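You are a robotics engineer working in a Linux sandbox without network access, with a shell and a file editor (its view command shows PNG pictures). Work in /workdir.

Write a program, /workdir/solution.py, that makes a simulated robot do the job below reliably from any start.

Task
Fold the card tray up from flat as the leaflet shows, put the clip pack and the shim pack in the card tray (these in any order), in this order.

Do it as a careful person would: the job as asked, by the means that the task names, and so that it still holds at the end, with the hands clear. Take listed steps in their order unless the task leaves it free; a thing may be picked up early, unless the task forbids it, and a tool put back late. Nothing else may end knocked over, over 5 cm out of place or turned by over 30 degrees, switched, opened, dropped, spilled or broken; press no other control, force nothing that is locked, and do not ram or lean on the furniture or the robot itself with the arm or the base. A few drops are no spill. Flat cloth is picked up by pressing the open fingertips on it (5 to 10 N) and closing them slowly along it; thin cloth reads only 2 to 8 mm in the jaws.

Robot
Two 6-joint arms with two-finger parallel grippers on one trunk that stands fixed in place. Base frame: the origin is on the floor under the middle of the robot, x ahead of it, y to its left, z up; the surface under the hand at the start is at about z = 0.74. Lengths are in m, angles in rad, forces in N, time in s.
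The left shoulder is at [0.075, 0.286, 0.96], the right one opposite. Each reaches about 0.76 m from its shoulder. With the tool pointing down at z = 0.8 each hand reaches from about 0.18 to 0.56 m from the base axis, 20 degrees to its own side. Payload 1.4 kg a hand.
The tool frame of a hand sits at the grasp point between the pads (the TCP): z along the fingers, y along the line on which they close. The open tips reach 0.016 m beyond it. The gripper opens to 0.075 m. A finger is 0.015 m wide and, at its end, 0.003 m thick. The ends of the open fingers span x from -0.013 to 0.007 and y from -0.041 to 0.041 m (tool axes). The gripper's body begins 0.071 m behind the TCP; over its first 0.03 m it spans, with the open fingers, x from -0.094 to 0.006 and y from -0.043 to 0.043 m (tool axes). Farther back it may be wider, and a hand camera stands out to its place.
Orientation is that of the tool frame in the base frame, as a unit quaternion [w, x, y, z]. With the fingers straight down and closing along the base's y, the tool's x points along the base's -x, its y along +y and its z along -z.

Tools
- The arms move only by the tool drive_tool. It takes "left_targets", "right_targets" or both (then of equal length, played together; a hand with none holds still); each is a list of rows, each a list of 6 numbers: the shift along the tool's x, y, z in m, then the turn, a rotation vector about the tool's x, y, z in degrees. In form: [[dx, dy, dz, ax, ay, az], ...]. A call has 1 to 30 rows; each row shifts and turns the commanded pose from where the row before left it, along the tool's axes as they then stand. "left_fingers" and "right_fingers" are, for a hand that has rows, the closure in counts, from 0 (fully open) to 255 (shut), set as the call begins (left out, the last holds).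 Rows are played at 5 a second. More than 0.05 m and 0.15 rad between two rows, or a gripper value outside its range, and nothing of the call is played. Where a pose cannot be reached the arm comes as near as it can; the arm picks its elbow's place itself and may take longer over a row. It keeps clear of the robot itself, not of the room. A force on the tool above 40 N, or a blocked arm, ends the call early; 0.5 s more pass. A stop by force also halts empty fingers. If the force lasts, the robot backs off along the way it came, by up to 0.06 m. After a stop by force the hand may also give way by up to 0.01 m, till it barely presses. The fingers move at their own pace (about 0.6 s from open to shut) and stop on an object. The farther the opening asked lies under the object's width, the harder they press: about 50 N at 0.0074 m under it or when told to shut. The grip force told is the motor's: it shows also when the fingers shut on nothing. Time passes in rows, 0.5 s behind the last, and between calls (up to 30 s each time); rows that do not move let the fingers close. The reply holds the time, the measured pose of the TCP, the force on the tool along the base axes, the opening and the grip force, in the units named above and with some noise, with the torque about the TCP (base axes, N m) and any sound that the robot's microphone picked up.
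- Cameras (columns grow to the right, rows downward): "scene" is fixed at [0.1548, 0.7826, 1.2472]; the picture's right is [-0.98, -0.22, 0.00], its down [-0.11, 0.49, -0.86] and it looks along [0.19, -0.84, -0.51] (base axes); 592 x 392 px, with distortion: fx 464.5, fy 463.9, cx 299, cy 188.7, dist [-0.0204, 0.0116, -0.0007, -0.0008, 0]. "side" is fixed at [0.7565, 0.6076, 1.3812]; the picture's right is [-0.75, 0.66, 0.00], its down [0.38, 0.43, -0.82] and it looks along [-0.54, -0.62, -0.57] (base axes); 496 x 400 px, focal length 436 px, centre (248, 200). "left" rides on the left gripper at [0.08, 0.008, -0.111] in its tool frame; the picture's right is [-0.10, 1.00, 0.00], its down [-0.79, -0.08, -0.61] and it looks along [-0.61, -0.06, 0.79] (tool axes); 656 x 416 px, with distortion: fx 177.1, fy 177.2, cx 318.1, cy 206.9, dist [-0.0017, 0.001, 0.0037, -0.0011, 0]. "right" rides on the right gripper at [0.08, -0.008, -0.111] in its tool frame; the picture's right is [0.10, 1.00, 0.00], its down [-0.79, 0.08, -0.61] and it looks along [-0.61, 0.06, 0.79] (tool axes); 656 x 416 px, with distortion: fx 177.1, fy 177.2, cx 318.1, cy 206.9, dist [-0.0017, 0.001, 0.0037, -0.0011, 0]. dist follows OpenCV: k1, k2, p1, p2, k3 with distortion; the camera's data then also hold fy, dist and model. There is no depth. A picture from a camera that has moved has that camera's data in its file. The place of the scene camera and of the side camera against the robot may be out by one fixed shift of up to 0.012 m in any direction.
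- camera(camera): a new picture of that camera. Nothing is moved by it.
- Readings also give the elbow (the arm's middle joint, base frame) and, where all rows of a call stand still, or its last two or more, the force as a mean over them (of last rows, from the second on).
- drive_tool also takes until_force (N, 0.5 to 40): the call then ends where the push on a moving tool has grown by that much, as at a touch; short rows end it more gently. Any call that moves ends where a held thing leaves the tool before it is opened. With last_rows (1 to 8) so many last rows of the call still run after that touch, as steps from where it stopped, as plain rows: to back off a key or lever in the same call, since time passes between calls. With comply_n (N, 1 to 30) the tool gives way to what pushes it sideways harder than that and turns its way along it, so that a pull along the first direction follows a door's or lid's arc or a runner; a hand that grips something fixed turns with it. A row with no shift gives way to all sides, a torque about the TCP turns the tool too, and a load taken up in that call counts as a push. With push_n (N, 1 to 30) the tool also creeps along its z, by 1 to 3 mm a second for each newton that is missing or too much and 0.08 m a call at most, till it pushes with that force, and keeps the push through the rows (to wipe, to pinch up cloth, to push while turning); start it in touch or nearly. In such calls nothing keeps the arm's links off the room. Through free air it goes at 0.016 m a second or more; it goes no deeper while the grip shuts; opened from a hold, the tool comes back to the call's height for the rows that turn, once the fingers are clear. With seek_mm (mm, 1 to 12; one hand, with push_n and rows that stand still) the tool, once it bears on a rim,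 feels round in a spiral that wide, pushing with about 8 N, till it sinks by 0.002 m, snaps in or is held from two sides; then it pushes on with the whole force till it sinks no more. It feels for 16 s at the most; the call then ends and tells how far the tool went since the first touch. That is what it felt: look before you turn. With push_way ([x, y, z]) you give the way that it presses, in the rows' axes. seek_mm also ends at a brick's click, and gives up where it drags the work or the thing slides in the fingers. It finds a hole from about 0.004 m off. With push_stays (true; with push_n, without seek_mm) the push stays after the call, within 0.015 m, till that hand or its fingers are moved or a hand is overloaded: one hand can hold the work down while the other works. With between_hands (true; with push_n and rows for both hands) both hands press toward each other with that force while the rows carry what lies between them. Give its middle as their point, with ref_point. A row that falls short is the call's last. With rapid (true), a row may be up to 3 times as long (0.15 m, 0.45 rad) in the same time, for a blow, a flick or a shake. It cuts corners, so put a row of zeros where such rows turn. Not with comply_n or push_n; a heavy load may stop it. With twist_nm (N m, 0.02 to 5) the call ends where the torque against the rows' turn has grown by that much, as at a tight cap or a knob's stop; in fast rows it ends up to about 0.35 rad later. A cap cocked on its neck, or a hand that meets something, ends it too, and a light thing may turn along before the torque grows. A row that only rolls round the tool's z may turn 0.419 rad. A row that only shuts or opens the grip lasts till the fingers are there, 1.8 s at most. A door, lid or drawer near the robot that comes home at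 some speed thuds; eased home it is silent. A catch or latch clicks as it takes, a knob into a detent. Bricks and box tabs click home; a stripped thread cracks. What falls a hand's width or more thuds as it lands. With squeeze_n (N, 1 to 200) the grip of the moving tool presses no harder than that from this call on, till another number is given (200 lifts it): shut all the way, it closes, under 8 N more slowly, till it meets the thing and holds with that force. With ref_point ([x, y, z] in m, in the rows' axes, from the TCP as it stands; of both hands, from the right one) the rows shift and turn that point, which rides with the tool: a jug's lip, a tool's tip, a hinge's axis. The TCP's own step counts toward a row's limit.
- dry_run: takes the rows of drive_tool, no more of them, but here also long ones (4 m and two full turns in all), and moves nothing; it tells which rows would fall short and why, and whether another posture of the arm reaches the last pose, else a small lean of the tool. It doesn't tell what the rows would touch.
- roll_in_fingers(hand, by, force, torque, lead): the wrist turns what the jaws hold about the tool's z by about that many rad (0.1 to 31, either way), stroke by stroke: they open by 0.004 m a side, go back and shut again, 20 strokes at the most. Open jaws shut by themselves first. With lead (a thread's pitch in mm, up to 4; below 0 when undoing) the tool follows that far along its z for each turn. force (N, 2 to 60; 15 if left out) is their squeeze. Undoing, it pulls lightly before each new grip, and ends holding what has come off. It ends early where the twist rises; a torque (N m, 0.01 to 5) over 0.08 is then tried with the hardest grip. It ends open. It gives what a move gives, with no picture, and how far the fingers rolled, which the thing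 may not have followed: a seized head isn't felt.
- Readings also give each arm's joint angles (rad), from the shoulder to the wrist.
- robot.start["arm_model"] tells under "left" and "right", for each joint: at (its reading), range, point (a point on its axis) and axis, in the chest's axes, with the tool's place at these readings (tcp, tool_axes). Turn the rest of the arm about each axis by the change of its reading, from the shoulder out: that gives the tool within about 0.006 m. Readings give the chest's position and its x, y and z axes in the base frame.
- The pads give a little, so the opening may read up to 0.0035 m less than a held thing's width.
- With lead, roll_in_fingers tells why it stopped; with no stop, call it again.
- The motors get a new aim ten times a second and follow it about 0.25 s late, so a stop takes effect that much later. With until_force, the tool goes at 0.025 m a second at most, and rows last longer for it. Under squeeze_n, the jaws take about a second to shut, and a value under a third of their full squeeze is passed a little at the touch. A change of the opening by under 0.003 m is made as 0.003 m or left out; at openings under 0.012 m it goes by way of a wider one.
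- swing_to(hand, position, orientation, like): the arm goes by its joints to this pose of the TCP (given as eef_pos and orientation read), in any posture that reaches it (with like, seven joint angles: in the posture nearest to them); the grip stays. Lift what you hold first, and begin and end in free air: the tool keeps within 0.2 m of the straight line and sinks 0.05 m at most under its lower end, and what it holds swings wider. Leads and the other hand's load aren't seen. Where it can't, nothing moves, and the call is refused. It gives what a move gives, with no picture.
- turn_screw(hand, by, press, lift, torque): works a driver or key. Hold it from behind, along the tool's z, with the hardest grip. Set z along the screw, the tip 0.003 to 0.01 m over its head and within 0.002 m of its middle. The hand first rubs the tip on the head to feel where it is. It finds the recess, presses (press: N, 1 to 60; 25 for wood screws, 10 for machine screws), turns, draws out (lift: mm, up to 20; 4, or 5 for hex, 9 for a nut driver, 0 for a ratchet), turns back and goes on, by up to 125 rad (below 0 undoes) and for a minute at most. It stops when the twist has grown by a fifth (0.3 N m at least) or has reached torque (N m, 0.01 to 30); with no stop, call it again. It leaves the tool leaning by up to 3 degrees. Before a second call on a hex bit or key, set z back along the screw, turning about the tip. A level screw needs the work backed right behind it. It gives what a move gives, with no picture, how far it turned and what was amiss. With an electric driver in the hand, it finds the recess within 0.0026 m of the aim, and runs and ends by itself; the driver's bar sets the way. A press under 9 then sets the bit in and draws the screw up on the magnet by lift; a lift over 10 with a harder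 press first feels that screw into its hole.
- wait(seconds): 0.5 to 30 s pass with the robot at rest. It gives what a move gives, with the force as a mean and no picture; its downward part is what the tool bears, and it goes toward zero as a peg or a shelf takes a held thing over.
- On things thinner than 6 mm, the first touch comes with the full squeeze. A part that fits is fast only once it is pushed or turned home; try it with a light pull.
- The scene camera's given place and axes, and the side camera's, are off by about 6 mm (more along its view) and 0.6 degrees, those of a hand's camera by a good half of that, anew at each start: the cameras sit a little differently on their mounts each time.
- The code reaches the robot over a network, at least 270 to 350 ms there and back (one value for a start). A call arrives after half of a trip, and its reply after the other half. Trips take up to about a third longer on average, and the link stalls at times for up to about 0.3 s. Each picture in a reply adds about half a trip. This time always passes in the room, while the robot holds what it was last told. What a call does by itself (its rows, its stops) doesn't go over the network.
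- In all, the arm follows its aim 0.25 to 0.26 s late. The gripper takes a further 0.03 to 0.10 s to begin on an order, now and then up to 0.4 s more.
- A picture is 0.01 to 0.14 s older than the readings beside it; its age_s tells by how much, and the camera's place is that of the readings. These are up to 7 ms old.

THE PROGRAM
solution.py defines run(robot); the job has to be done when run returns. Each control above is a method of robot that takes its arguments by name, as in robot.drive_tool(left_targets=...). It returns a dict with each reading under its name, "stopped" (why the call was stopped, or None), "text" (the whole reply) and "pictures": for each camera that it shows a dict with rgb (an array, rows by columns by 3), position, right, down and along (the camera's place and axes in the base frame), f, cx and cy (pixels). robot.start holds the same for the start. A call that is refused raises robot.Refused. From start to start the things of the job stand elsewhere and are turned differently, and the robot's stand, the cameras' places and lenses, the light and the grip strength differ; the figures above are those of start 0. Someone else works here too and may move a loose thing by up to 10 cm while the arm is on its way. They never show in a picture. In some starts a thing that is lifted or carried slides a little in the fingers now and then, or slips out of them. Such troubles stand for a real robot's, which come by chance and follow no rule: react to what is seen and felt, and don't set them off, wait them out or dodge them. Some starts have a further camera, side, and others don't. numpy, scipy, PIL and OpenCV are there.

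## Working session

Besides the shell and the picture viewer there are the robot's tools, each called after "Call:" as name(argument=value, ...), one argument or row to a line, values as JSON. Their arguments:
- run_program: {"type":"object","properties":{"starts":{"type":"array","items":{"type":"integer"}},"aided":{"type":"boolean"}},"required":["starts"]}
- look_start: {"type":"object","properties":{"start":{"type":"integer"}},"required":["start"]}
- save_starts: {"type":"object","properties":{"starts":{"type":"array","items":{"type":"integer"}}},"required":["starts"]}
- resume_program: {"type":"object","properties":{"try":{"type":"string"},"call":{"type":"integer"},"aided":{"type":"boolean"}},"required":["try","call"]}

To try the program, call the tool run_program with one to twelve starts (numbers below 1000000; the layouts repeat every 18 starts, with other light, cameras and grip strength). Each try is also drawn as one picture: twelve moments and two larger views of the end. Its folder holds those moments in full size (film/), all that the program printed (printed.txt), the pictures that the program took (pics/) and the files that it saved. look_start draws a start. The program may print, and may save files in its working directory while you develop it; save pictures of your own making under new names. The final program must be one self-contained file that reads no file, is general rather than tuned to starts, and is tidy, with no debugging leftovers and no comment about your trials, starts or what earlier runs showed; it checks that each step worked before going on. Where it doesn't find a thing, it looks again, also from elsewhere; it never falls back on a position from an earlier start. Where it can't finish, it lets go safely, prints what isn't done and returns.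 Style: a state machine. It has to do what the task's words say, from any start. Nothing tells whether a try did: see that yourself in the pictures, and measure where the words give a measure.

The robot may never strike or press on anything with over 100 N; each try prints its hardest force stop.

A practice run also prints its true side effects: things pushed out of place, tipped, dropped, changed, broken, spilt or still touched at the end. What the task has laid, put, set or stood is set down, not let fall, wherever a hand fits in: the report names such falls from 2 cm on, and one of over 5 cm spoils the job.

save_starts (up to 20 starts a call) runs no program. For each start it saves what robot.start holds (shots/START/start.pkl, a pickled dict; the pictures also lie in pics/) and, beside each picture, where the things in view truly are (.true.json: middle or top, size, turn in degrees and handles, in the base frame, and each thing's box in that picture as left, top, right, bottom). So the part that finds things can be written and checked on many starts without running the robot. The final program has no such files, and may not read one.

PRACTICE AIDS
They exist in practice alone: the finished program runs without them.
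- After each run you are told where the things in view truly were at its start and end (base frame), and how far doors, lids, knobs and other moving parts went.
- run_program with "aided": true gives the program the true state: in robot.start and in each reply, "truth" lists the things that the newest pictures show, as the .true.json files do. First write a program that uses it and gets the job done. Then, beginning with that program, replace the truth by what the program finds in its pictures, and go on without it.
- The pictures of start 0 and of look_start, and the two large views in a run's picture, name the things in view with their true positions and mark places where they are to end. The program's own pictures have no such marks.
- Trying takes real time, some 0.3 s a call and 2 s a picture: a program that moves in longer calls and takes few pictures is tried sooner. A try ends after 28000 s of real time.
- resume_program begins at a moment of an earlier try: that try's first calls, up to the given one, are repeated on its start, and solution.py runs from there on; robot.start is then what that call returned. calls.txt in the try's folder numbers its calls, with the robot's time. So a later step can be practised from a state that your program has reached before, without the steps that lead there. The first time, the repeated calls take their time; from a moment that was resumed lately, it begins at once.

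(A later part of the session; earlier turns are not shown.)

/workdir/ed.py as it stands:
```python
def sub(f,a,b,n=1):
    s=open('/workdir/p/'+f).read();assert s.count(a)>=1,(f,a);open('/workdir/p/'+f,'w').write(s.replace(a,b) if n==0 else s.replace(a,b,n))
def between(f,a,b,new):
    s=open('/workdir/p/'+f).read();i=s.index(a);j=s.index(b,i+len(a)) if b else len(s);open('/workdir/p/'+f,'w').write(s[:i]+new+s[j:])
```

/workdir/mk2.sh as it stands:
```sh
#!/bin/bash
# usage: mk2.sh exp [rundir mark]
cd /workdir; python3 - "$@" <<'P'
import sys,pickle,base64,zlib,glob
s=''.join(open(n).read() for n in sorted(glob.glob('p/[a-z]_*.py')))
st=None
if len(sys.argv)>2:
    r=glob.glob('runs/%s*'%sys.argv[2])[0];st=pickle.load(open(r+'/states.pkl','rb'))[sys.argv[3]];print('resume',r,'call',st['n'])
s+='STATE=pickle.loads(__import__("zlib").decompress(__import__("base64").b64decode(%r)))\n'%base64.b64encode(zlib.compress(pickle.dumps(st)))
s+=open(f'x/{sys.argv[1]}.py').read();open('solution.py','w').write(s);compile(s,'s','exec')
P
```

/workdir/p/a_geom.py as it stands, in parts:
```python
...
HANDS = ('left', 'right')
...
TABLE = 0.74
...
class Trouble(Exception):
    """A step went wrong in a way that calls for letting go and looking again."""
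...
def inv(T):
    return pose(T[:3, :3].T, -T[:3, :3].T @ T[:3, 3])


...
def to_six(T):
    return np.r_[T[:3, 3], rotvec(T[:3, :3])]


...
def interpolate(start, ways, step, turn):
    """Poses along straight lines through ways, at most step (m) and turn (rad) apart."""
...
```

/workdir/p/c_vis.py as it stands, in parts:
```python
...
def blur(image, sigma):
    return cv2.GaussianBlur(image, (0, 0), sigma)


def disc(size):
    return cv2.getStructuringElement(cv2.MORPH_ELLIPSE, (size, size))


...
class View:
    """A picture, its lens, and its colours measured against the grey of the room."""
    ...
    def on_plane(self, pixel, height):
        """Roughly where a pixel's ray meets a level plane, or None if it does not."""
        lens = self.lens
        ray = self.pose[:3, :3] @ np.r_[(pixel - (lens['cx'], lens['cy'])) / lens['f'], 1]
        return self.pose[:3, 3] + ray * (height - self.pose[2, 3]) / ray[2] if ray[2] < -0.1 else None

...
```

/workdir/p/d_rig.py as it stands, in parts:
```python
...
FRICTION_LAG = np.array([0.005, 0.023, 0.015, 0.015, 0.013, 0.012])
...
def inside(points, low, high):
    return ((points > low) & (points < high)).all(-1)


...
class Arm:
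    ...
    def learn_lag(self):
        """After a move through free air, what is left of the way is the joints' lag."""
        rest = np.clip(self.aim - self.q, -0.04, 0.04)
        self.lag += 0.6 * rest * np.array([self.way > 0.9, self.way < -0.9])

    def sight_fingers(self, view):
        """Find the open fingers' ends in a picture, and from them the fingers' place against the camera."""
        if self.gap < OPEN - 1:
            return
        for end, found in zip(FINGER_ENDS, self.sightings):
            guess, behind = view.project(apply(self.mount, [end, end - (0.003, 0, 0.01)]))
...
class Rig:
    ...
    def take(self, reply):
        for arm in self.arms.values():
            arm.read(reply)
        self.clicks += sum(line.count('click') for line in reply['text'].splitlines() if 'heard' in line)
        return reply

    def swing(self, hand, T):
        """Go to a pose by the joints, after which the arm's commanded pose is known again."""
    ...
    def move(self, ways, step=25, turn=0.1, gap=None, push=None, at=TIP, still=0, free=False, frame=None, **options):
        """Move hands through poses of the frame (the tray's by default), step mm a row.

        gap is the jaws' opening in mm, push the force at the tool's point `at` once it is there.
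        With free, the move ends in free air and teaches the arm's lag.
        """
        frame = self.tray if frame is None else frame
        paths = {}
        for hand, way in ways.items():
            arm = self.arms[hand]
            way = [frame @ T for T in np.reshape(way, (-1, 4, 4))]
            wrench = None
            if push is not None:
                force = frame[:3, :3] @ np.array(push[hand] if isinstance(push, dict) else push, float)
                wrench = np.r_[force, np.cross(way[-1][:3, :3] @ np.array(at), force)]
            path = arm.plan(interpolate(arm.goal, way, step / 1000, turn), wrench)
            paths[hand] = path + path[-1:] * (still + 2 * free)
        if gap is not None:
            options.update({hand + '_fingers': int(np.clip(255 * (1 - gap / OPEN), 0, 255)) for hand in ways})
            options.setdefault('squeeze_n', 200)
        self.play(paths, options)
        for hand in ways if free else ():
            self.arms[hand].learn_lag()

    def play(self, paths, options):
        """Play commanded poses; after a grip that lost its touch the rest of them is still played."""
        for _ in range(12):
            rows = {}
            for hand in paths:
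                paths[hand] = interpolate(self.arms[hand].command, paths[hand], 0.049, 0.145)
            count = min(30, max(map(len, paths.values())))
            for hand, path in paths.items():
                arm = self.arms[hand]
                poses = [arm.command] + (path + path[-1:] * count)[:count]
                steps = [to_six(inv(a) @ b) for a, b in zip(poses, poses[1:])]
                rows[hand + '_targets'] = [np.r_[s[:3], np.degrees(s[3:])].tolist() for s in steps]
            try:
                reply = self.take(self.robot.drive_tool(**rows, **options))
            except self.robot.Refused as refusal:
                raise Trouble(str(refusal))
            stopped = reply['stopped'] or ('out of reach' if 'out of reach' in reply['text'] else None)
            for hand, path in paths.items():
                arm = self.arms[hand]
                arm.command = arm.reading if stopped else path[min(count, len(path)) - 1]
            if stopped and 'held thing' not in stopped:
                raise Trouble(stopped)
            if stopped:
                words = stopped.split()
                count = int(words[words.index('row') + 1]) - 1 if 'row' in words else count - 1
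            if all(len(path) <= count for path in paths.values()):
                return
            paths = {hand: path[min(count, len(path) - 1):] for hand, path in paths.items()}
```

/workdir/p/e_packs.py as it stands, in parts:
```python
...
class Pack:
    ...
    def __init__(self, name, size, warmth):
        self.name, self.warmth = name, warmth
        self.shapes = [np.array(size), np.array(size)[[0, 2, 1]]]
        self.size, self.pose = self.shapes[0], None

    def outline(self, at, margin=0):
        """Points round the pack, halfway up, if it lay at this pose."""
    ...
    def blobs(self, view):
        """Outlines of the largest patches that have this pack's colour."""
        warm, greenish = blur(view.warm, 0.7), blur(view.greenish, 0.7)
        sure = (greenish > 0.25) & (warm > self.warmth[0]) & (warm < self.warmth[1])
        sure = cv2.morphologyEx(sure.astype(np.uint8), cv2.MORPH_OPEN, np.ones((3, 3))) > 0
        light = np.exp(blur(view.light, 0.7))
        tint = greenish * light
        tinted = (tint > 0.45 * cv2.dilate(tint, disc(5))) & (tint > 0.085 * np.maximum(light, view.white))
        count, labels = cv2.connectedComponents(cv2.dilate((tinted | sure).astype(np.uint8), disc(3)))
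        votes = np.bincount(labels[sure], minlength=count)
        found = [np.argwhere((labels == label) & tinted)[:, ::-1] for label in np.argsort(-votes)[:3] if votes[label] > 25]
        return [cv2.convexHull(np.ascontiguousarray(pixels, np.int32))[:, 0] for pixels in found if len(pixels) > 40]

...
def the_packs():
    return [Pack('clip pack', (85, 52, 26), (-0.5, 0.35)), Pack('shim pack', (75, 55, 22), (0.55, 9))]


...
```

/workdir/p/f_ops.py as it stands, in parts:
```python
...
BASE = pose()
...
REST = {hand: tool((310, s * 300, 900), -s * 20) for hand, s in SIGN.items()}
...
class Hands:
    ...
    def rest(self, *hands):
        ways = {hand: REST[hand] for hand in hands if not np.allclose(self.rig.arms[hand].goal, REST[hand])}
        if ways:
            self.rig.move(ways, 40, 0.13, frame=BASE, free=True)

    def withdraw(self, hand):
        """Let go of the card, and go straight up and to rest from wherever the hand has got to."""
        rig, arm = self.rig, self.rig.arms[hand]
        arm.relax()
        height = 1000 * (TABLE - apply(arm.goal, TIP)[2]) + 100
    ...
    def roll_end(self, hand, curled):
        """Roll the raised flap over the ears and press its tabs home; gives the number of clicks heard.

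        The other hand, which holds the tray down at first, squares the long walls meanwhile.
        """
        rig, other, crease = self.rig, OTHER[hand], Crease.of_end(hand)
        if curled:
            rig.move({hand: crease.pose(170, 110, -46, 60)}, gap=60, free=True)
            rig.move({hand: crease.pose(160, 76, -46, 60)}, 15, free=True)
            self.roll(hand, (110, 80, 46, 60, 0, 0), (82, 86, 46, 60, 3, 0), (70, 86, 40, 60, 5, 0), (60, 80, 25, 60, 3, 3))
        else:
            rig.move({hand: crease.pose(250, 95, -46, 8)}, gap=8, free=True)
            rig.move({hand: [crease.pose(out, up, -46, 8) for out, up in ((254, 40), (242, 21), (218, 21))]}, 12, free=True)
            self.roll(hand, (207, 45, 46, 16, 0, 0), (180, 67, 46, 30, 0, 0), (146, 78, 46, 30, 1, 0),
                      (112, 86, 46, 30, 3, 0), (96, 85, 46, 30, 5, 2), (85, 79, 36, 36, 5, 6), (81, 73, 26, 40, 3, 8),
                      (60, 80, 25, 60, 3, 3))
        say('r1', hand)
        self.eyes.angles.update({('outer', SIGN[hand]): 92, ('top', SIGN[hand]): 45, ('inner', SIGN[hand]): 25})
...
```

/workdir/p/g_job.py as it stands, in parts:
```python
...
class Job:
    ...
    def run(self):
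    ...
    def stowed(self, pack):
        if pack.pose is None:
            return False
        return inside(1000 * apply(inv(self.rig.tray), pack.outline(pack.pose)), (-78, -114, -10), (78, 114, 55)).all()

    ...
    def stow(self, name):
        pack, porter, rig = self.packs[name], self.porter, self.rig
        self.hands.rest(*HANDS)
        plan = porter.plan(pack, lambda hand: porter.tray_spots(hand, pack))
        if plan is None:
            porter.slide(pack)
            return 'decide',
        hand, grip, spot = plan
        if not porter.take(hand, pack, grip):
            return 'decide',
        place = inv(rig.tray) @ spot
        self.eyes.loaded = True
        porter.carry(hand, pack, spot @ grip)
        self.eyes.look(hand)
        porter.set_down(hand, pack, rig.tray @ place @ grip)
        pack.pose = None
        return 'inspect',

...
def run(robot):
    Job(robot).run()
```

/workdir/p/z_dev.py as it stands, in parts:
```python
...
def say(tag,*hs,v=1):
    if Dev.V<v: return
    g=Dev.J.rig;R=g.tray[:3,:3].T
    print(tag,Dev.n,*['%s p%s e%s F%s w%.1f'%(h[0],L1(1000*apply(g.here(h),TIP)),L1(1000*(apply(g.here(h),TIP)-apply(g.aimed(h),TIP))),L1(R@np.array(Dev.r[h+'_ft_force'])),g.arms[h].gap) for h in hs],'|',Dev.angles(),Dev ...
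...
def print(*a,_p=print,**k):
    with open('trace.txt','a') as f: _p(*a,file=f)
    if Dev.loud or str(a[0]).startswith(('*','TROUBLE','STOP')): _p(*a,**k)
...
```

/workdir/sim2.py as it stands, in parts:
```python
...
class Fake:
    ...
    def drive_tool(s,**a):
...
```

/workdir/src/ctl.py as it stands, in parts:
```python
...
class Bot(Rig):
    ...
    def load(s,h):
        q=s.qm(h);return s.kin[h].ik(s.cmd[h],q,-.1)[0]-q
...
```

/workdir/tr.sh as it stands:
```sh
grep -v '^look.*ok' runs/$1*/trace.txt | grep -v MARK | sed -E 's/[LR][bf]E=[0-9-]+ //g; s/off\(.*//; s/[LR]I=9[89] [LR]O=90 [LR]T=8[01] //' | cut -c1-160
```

View /workdir/v/a.png

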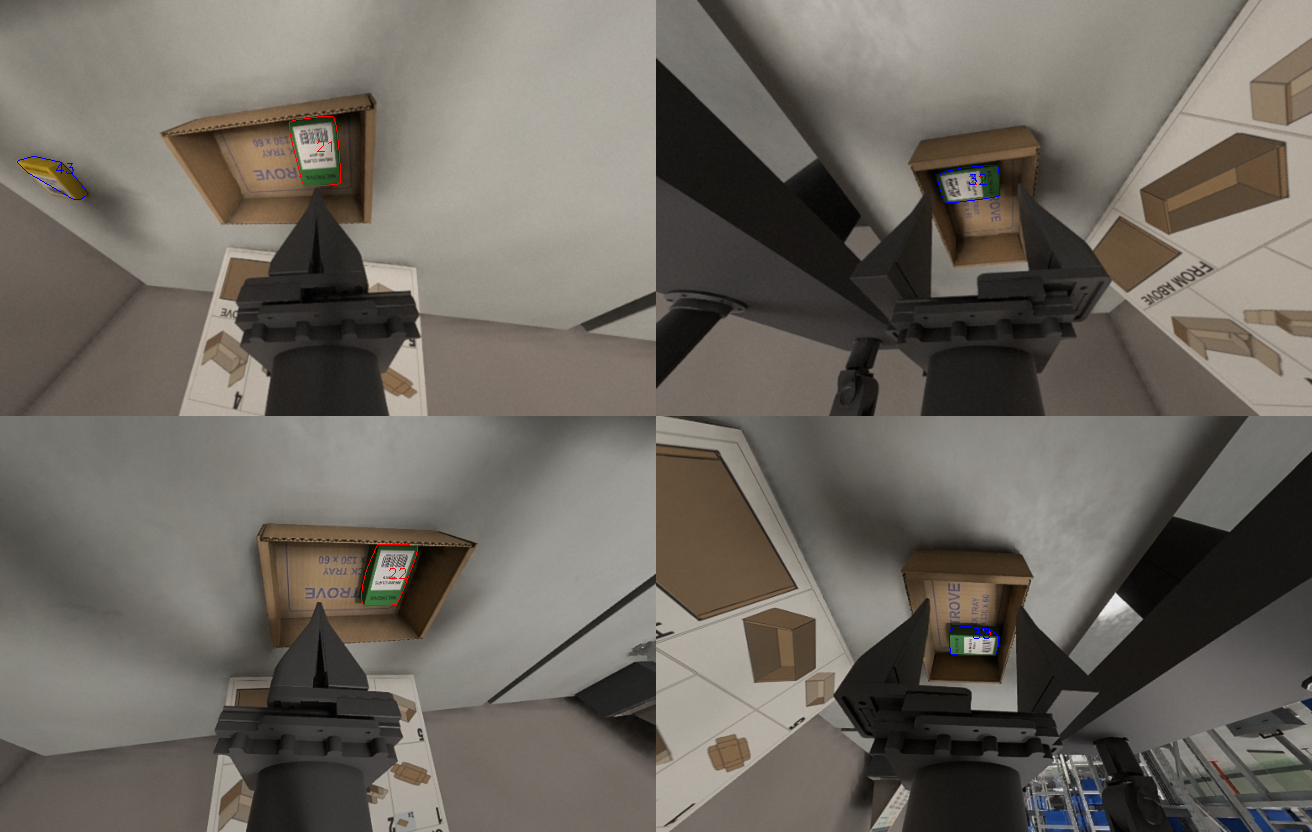

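```bash
cd /workdir; cat ed.py; cat x/all.py; python3 - <<'P'
from ed import *
sub('p/d_rig.py','''        self.play(paths, options)
        for hand in ways if free''','''        idle = {hand: arm.command for hand, arm in self.arms.items() if hand not in ways}
        if self.play(paths, options) and idle:
            self.play({hand: interpolate(self.arms[hand].command, [T], 0.012, 0.04) for hand, T in idle.items()}, {})
        for hand in ways if free''')
between('p/d_rig.py','''    def play(self, paths, options):''','''            paths = {hand: path[min''','''    def play(self, paths, options):
        """Play commanded poses, going on after a grip has lost its touch; True if that happened.

        Every stop sets the commanded poses of both arms to the measured ones.
        """
        interrupted = False
        for _ in range(12):
            rows = {}
            for hand in paths:
                paths[hand] = interpolate(self.arms[hand].command, paths[hand], 0.049, 0.145)
            count = min(30, max(map(len, paths.values())))
            for hand, path in paths.items():
                arm = self.arms[hand]
                poses = [arm.command] + (path + path[-1:] * count)[:count]
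                steps = [to_six(inv(a) @ b) for a, b in zip(poses, poses[1:])]
                rows[hand + '_targets'] = [np.r_[s[:3], np.degrees(s[3:])].tolist() for s in steps]
            try:
                reply = self.take(self.robot.drive_tool(**rows, **options))
            except self.robot.Refused as refusal:
                raise Trouble(str(refusal))
            stopped, short = reply['stopped'], 'out of reach' in reply['text']
            for hand, arm in self.arms.items():
                if stopped or (short and hand in paths):
                    arm.command = arm.reading
                elif hand in paths:
                    arm.command = paths[hand][min(count, len(paths[hand])) - 1]
            if short or (stopped and 'held thing' not in stopped):
                raise Trouble(stopped or 'out of reach')
            if stopped:
                interrupted, words = True, stopped.split()
                count = int(words[words.index('row') + 1]) - 1 if 'row' in words else count - 1
            if all(len(path) <= count for path in paths.values()):
                break
''')
P
tail -n 12 p/d_rig.py
```

```text
def sub(f,a,b,n=1):
    s=open('/workdir/p/'+f).read();assert s.count(a)>=1,(f,a);open('/workdir/p/'+f,'w').write(s.replace(a,b) if n==0 else s.replace(a,b,n))
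def between(f,a,b,new):
    s=open('/workdir/p/'+f).read();i=s.index(a);j=s.index(b,i+len(a)) if b else len(s);open('/workdir/p/'+f,'w').write(s[:i]+new+s[j:])
def job(J): J.run()
                arm = self.arms[hand]
                arm.command = arm.reading if stopped else path[min(count, len(path)) - 1]
            if stopped and 'held thing' not in stopped:
                raise Trouble(stopped)
            if stopped:
                words = stopped.split()
                count = int(words[words.index('row') + 1]) - 1 if 'row' in words else count - 1
            if all(len(path) <= count for path in paths.values()):
                return
            paths = {hand: path[min(count, len(path) - 1):] for hand, path in paths.items()}

Traceback (most recent call last):
  File "<stdin>", line 2, in <module>
  File "/workdir/ed.py", line 2, in sub
    s=open('/workdir/p/'+f).read();assert s.count(a)>=1,(f,a);open('/workdir/p/'+f,'w').write(s.replace(a,b) if n==0 else s.replace(a,b,n))
      ~~~~^^^^^^^^^^^^^^^^^
FileNotFoundError: [Errno 2] No such file or directory: '/workdir/p/p/d_rig.py'
```

```bash
cd /workdir; python3 - <<'P'
from ed import *
sub('d_rig.py','''        self.play(paths, options)
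        for hand in ways if free''','''        idle = {hand: arm.command for hand, arm in self.arms.items() if hand not in ways}
        if self.play(paths, options) and idle:
            self.play({hand: interpolate(self.arms[hand].command, [T], 0.012, 0.04) for hand, T in idle.items()}, {})
        for hand in ways if free''')
between('d_rig.py','''    def play(self, paths, options):''',None,'''    def play(self, paths, options):
        """Play commanded poses, going on after a grip has lost its touch; True if that happened.

        Every stop sets the commanded poses of both arms to the measured ones.
        """
        interrupted = False
        for _ in range(12):
            rows = {}
            for hand in paths:
                paths[hand] = interpolate(self.arms[hand].command, paths[hand], 0.049, 0.145)
            count = min(30, max(map(len, paths.values())))
            for hand, path in paths.items():
                arm = self.arms[hand]
                poses = [arm.command] + (path + path[-1:] * count)[:count]
                steps = [to_six(inv(a) @ b) for a, b in zip(poses, poses[1:])]
                rows[hand + '_targets'] = [np.r_[s[:3], np.degrees(s[3:])].tolist() for s in steps]
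            try:
                reply = self.take(self.robot.drive_tool(**rows, **options))
            except self.robot.Refused as refusal:
                raise Trouble(str(refusal))
            stopped, short = reply['stopped'], 'out of reach' in reply['text']
            for hand, arm in self.arms.items():
                if stopped or (short and hand in paths):
                    arm.command = arm.reading
                elif hand in paths:
                    arm.command = paths[hand][min(count, len(paths[hand])) - 1]
            if short or (stopped and 'held thing' not in stopped):
                raise Trouble(stopped or 'out of reach')
            if stopped:
                interrupted, words = True, stopped.split()
                count = int(words[words.index('row') + 1]) - 1 if 'row' in words else count - 1
            if all(len(path) <= count for path in paths.values()):
                break
            paths = {hand: path[min(count, len(path) - 1):] for hand, path in paths.items()}
        return interrupted


''')
sub('d_rig.py','''        self.lag += 0.6 * rest * np.array([self.way > 0.9, self.way < -0.9])
''','''        self.lag += 0.6 * rest * np.array([self.way > 0.9, self.way < -0.9])
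        self.lag = np.clip(self.lag, [[-0.005], [-0.04]], [[0.04], [0.005]])

    def astray(self):
        """Whether the joints are farther from their aim than their lag explains."""
        return np.abs(self.aim - self.q).max() > 0.07
''')
sub('f_ops.py','''            self.rig.move(ways, 40, 0.13, frame=BASE, free=True)
''','''            self.rig.move(ways, 40, 0.13, frame=BASE, free=True)
        for hand in ways:
            if self.rig.arms[hand].astray():
                say('astray', hand)
                self.rig.swing(hand, REST[hand])
''')
sub('e_packs.py','''        sure = (greenish > 0.25) & (warm > self.warmth[0]) & (warm < self.warmth[1])
        sure = cv2.morphologyEx(sure.astype(np.uint8), cv2.MORPH_OPEN, np.ones((3, 3))) > 0
''','''        vivid = greenish > 0.25
        sure = vivid & (warm > self.warmth[0]) & (warm < self.warmth[1])
        sure = cv2.morphologyEx(sure.astype(np.uint8), cv2.MORPH_OPEN, np.ones((3, 3))) > 0
''')
sub('e_packs.py','''        votes = np.bincount(labels[sure], minlength=count)
''','''        votes = np.bincount(labels[sure], minlength=count)
        votes[votes < 0.3 * np.bincount(labels[vivid], minlength=count)] = 0
''')
P
cat > fp2.py <<'P'
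from lib import *
# share of own colour in true and false blobs, over the logs
for r in sys.argv[1:]:
    L=pickle.load(open(f'runs/{r}/log.pkl','rb'))['log'];out={}
    for e in L:
        if e['kind']!='cam' or not e.get('truth'): continue
        v=View(e['c']);T={t['name']:t for t in e['truth']}
        warm, greenish = blur(v.warm, 0.7), blur(v.greenish, 0.7);vivid=greenish>0.25
        for p in the_packs():
            sure = vivid & (warm > p.warmth[0]) & (warm < p.warmth[1]);sure=cv2.morphologyEx(sure.astype(np.uint8), cv2.MORPH_OPEN, np.ones((3, 3))) > 0
            light = np.exp(blur(v.light, 0.7));tint = greenish * light
            tinted = (tint > 0.45 * cv2.dilate(tint, disc(5))) & (tint > 0.085 * np.maximum(light, v.white))
            count, labels = cv2.connectedComponents(cv2.dilate((tinted | sure).astype(np.uint8), disc(3)))
            votes = np.bincount(labels[sure], minlength=count);al=np.bincount(labels[vivid], minlength=count)
            for l in np.argsort(-votes)[:3]:
                if votes[l]>25:
                    c=v.on_plane(np.argwhere(labels==l).mean(0)[::-1],TABLE+.012)
                    if c is None: continue
                    who=[n[:4] for n in('clip pack','shim pack') if n in T and np.hypot(*(c[:2]-T[n]['centre'][:2]))<.07]
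                    out.setdefault((p.name[:4],'+'.join(who)),[]).append(votes[l]/al[l])
    print(r,{k:(len(x),*np.round(np.percentile(x,[0,10,50,100]),2).tolist()) for k,x in sorted(out.items())})
P
python3 fp2.py 073_start21 073_start0 073_start31 072_start13 072_start3 071_start8 071_start9
```

```text
073_start21 {('clip', ''): (9, 0.6, 0.79, 0.94, 0.99), ('clip', 'clip'): (62, 0.42, 0.97, 1.0, 1.0), ('shim', ''): (11, 0.3, 0.86, 0.98, 1.0), ('shim', 'clip'): (2, 0.03, 0.04, 0.07, 0.11), ('shim', 'shim'): (33, 0.91, 0.96, 1.0, 1.0)}
073_start0 {('clip', ''): (5, 0.64, 0.77, 0.98, 1.0), ('clip', 'clip'): (77, 0.23, 0.9, 1.0, 1.0), ('shim', ''): (4, 0.23, 0.45, 0.97, 1.0), ('shim', 'clip'): (3, 0.09, 0.12, 0.23, 0.73), ('shim', 'shim'): (69, 0.9, 0.97, 1.0, 1.0)}
073_start31 {('clip', ''): (6, 0.48, 0.49, 0.51, 0.77), ('clip', 'clip'): (75, 0.2, 0.89, 0.99, 1.0), ('shim', ''): (13, 0.12, 0.39, 0.86, 1.0), ('shim', 'shim'): (76, 0.91, 0.97, 0.99, 1.0)}
072_start13 {('clip', ''): (20, 0.48, 0.51, 0.86, 0.99), ('clip', 'clip'): (110, 0.82, 0.93, 0.99, 1.0), ('shim', ''): (11, 0.03, 0.37, 0.4, 0.98), ('shim', 'shim'): (102, 0.83, 0.97, 0.99, 1.0)}
072_start3 {('clip', ''): (7, 0.94, 0.97, 0.99, 1.0), ('clip', 'clip'): (71, 0.75, 0.96, 1.0, 1.0), ('clip', 'clip+shim'): (4, 0.18, 0.21, 0.29, 0.87), ('clip', 'shim'): (1, 0.16, 0.16, 0.16, 0.16), ('shim', ''): (5, 0.97, 0.98, 0.99, 1.0), ('shim', 'clip'): (1, 0.34, 0.34, 0.34, 0.34), ('shim', 'clip+shim'): (3, 0.63, 0.65, 0.7, 0.79), ('shim', 'shim'): (73, 0.84, 0.99, 1.0, 1.0)}
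071_start8 {('clip', ''): (6, 0.51, 0.52, 0.8, 0.96), ('clip', 'clip'): (43, 0.93, 0.96, 0.99, 1.0), ('shim', ''): (4, 0.36, 0.36, 0.67, 0.99), ('shim', 'shim'): (47, 0.86, 0.97, 0.99, 1.0)}
071_start9 {('clip', ''): (6, 0.51, 0.51, 0.86, 1.0), ('clip', 'clip'): (63, 0.94, 0.98, 1.0, 1.0), ('shim', ''): (9, 0.36, 0.37, 0.97, 1.0), ('shim', 'shim'): (38, 0.9, 0.95, 0.99, 1.0)}
```

```bash
cd /workdir; python3 - <<'P'
from ed import *
sub('e_packs.py','votes < 0.3 *','votes < 0.6 *')
sub('e_packs.py','''        self.size, self.pose = self.shapes[0], None
''','''        self.size, self.pose = self.shapes[0], None
        self.fetched = False
''')
sub('g_job.py','''        if pack.pose is None:
            return False
        return inside(''','''        if pack.pose is None or not pack.fetched:
            return False
        return inside(''')
sub('g_job.py','''        self.eyes.loaded = True
''','''        self.eyes.loaded = pack.fetched = True
''')
sub('f_ops.py','''(82, 86, 46, 60, 3, 0), (70, 86, 40, 60, 5, 0), (60, 80, 25, 60, 3, 3))''','''(82, 84, 46, 60, 3, 0), (68, 78, 36, 60, 4, 2), (58, 66, 20, 60, 2, 5))''')
P
cat > x/curl.py <<'P'
def job(J):
    for p in J.packs.values(): p.fetched=False
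    for h in HANDS:
        J.rig.swing(h,REST[h]);J.rig.arms[h].lag=np.array([0.85 * FRICTION_LAG, -0.85 * FRICTION_LAG])
    J.state=('inspect',)
    J.run()
P
./mk2.sh curl 073_start19 roll_end498
```

```text
resume runs/073_start19 call 498
```

Call:
resume_program(
  try="073_start19",
  call=498,
  aided=true,
)

```text
start 19: the program ran to its end; ended at 1671 s after 234 calls; force stops 0; side effects: none; picture: runs/074_start19/film.png
truly, at the start (base frame, m): card tray middle [0.532, 0.108, 0.741], turned -73.0 degrees; clip pack middle [0.646, 0.534, 0.753], turned -12.0 degrees; card tray inside top [0.536, 0.109, 0.743], turned -73.0 degrees; shim pack middle [0.563, -0.222, 0.751], turned 106.0 degrees; card tray left inner wall middle [0.469, 0.307, 0.741], turned to 0.0 degrees (shut 90.0, open 0.0); card tray left wall top middle [0.48, 0.274, 0.741], turned to 0.0 degrees (shut 90.0, open 0.0); card tray left front ear middle [0.399, 0.207, 0.741], turned to 0.0 degrees (shut 90.0, open 0.0)
truly, at the end (base frame, m): card tray middle [0.418, 0.061, 0.741], turned -89.0 degrees; clip pack middle [0.408, 0.102, 0.756], turned -89.0 degrees; card tray inside top [0.422, 0.061, 0.743], turned -89.0 degrees; shim pack middle [0.404, 0.02, 0.754], turned 91.0 degrees; card tray left wall top middle [0.417, 0.166, 0.805], turned to 80.9 degrees (shut 90.0, open 0.0); card tray left front ear middle [0.381, 0.166, 0.771], turned to 89.6 degrees (shut 90.0, open 0.0); card tray left outer wall middle [0.417, 0.17, 0.773], turned to 89.6 degrees (shut 90.0, open 0.0); card tray left inner wall middle [0.417, 0.163, 0.774], turned to 98.4 degrees (shut 90.0, open 0.0); card tray left back ear middle [0.454, 0.167, 0.772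], turned to 89.6 degrees (shut 90.0, open 0.0); card tray front wall middle [0.352, 0.06, 0.773], turned to 90.7 degrees (shut 90.0, open 0.0); card tray right wall top middle [0.419, -0.044, 0.805], turned to 80.8 degrees (shut 90.0, open 0.0); card tray right front ear middle [0.383, -0.044, 0.771], turned to 89.6 degrees (shut 90.0, open 0.0); card tray right outer wall middle [0.42, -0.047, 0.773], turned to 89.6 degrees (shut 90.0, open 0.0); card tray right inner wall middle [0.419, -0.04, 0.774], turned to 98.4 degrees (shut 90.0, open 0.0); card tray back wall middle [0.485, 0.062, 0.773], turned to 89.2 degrees (shut 90.0, open 0.0); card tray right back ear middle [0.456, -0.043, 0.772], turned to 89.6 degrees (shut 90.0, open 0.0)
truly, parts that move: card tray left inner wall turns from 90 (shut) to 0 (open) degrees: 0 at the start, 0 to 105.4 on the way, 98.4 at the end; card tray left wall top turns from 90 (shut) to 0 (open) degrees: 0 at the start, -4.1 to 96.4 on the way, 80.9 at the end; card tray left front ear turns from 90 (shut) to 0 (open) degrees: 0 at the start, -12.2 to 145.5 on the way, 89.6 at the end; card tray front wall turns from 90 (shut) to 0 (open) degrees: 0 at the start, 0 to 140.8 on the way, 90.7 at the end; card tray left outer wall turns from 90 (shut) to 0 (open) degrees: 0 at the start, -0.1 to 94.8 on the way, 89.6 at the end; card tray right front ear turns from 90 (shut) to 0 (open) degrees: 0 at the start, -12.2 to 171.2 on the way, 89.6 at the end; card tray left back ear turns from 90 (shut) to 0 (open) degrees: 0 at the start, -18.9 to 144 on the way, 89.6 at the end; card tray right inner wall turns from 90 (shut) to 0 (open) degrees: 0 at the start, -0.2 to 110.1 on the way, 98.4 at the end
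* The tray is folded and both packs are in it.
```

```bash
cd /workdir; bash tr.sh 074_start19 | cut -c1-130 | head -n 34; ./mk2.sh all
```

```text
M 510 W 83 85 E 70 90 69 79 L 53 54 48 R 0 0 0 <- T W 82 84 E 81 88 83 77 L 52 56 41 R 1 0 0 tray(413 53 1) 
roll 519 l p(-7 131 57) e(-1 -0 -2) F(5 2 -3) w60.8 | LI=41 LO=52 LT=56 b=84 f=82 tray(413 53 1) 
roll 520 l p(-8 100 62) e(-2 -3 -0) F(5 3 -2) w60.8 | LI=41 LO=72 LT=56 b=82 f=79 tray(413 53 1) 
roll 521 l p(-9 87 59) e(-3 -6 -2) F(-1 2 -2) w60.8 | LI=41 LO=86 LT=56 b=82 f=79 tray(413 53 1) 
roll 522 l p(-10 86 48) e(-4 -0 -8) F(-4 2 2) w60.8 | LI=48 LO=83 LT=58 b=82 f=79 tray(413 53 1) 
r1 522 l p(-10 86 48) e(-4 -0 -8) F(-4 2 2) w60.8 | LI=48 LO=83 LT=58 b=82 f=79 tray(413 53 1) 
grip 529 r p(-64 -62 24) e(2 0 0) F(-4 -3 1) w2.0 | LI=49 LO=80 LT=61 b=82 f=92 tray(413 52 1) TILT1 
grip 536 r p(69 -62 23) e(1 -0 -1) F(8 2 -0) w2.0 | LI=48 LO=78 LT=62 b=89 f=82 tray(415 51 1) 
roll 538 l p(-11 81 45) e(-5 -2 -11) F(-5 3 -0) w60.8 | LI=49 LO=86 LT=61 b=89 f=83 tray(415 51 1) 
roll 539 l p(-9 80 35) e(-3 -4 -10) F(-5 5 2) w56.9 | LI=51 LO=90 LT=70 b=89 f=83 tray(415 51 1) 
roll 540 l p(-8 84 22) e(-2 -3 -9) F(-0 0 4) w49.1 | LI=59 LO=90 LT=76 b=89 f=83 tray(415 50 1) 
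roll 541 l p(-7 91 15) e(-1 -2 -9) F(0 -1 2) w36.3 | LI=66 LO=88 LT=85 b=89 f=84 tray(415 50 1) 
r2 541 l p(-7 91 15) e(-1 -2 -9) F(0 -1 2) w36.3 | LI=66 LO=88 LT=85 b=89 f=84 tray(415 50 1) 
shut 542 l p(-7 103 14) e(-1 -1 -5) F(4 -2 7) w8.6 | LI=105 LO=90 LT=75 b=89 f=84 tray(414 50 1) 
  ! 544 heard: click, click
slide 544 l p(-7 104 11) e(-1 -2 -5) F(1 -1 10) w9.4 | LI=100 LO=90 LT=81 b=89 f=87 tray(414 50 1) 
M 559 W 89 91 E 87 89 85 79 L 98 80 98 R 0 0 0 <- T W 88 89 E 90 87 90 77 L 90 81 99 R 0 0 0 tray(414 50 1) 
pinch 573 r p(-6 -202 -6) e(0 -5 -3) F(1 0 20) w72.2 | b=89 f=88 tray(413 52 1) 
lift 576 r p(-5 -202 10) e(1 -6 -5) F(-1 -3 20) w62.4 | RI=23 RT=8 b=89 f=88 tray(414 52 1) 
p0 583 r p(-2 -206 15) e(4 -15 -2) F(4 -4 1) w49.9 | RI=10 b=89 f=88 tray(414 52 1) 
p1 584 r p(-4 -131 114) e(2 -4 -2) F(2 -1 -3) w49.9 | RI=18 RO=57 RT=8 b=87 f=88 tray(414 52 1) 
M 597 W 88 89 E 105 89 91 79 L 91 75 98 R 22 8 7 <- T W 88 87 E 90 87 90 78 L 90 81 98 R 25 1 11 tray(414 52 1) 
roll 607 r p(-9 -214 36) e(-3 -2 -3) F(3 -2 -3) w16.8 | RI=11 RO=24 b=87 f=88 tray(413 54 0) 
roll 608 r p(-7 -193 54) e(-1 -3 -2) F(4 -2 -3) w29.6 | RI=15 RO=37 RT=5 b=87 f=88 tray(413 54 0) 
roll 609 r p(-7 -159 66) e(-1 -3 -1) F(4 -3 -2) w29.6 | RI=14 RO=59 RT=4 b=87 f=88 tray(413 54 0) 
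roll 610 r p(-5 -119 77) e(1 4 2) F(1 -2 -3) w29.6 | RI=14 RO=84 RT=4 b=87 f=88 tray(413 54 0) 
roll 611 r p(-5 -102 77) e(1 4 3) F(-4 -5 2) w29.6 | RI=19 RO=90 RT=10 b=87 f=88 tray(413 54 0) 
roll 612 r p(-5 -93 67) e(1 7 -2) F(-4 -3 4) w36.7 | RI=25 RO=90 RT=36 b=87 f=88 tray(413 54 0) 
roll 613 r p(-5 -92 57) e(1 7 -7) F(-5 -2 4) w39.8 | RI=25 RO=89 RT=58 b=87 f=88 tray(413 54 0) 
roll 614 r p(-5 -86 62) e(1 1 -6) F(-4 -5 1) w59.7 | RI=20 RO=90 RT=56 b=87 f=88 tray(413 54 0) 
r1 614 r p(-5 -86 62) e(1 1 -6) F(-4 -5 1) w59.7 | RI=20 RO=90 RT=56 b=87 f=88 tray(413 54 0) 
grip 621 l p(-59 60 26) e(7 -2 2) F(-4 1 0) w2.0 | RI=20 RO=90 RT=55 b=87 f=91 tray(418 58 0) TILT1 
grip 628 l p(69 62 22) e(1 0 -2) F(4 -1 0) w2.0 | RI=20 RO=90 RT=54 b=89 f=91 tray(419 60 0) 
roll 630 r p(-7 -78 50) e(-1 5 -6) F(-6 -4 3) w59.7 | RI=23 RO=90 RT=73 b=89 f=91 tray(419 60 1) 
```

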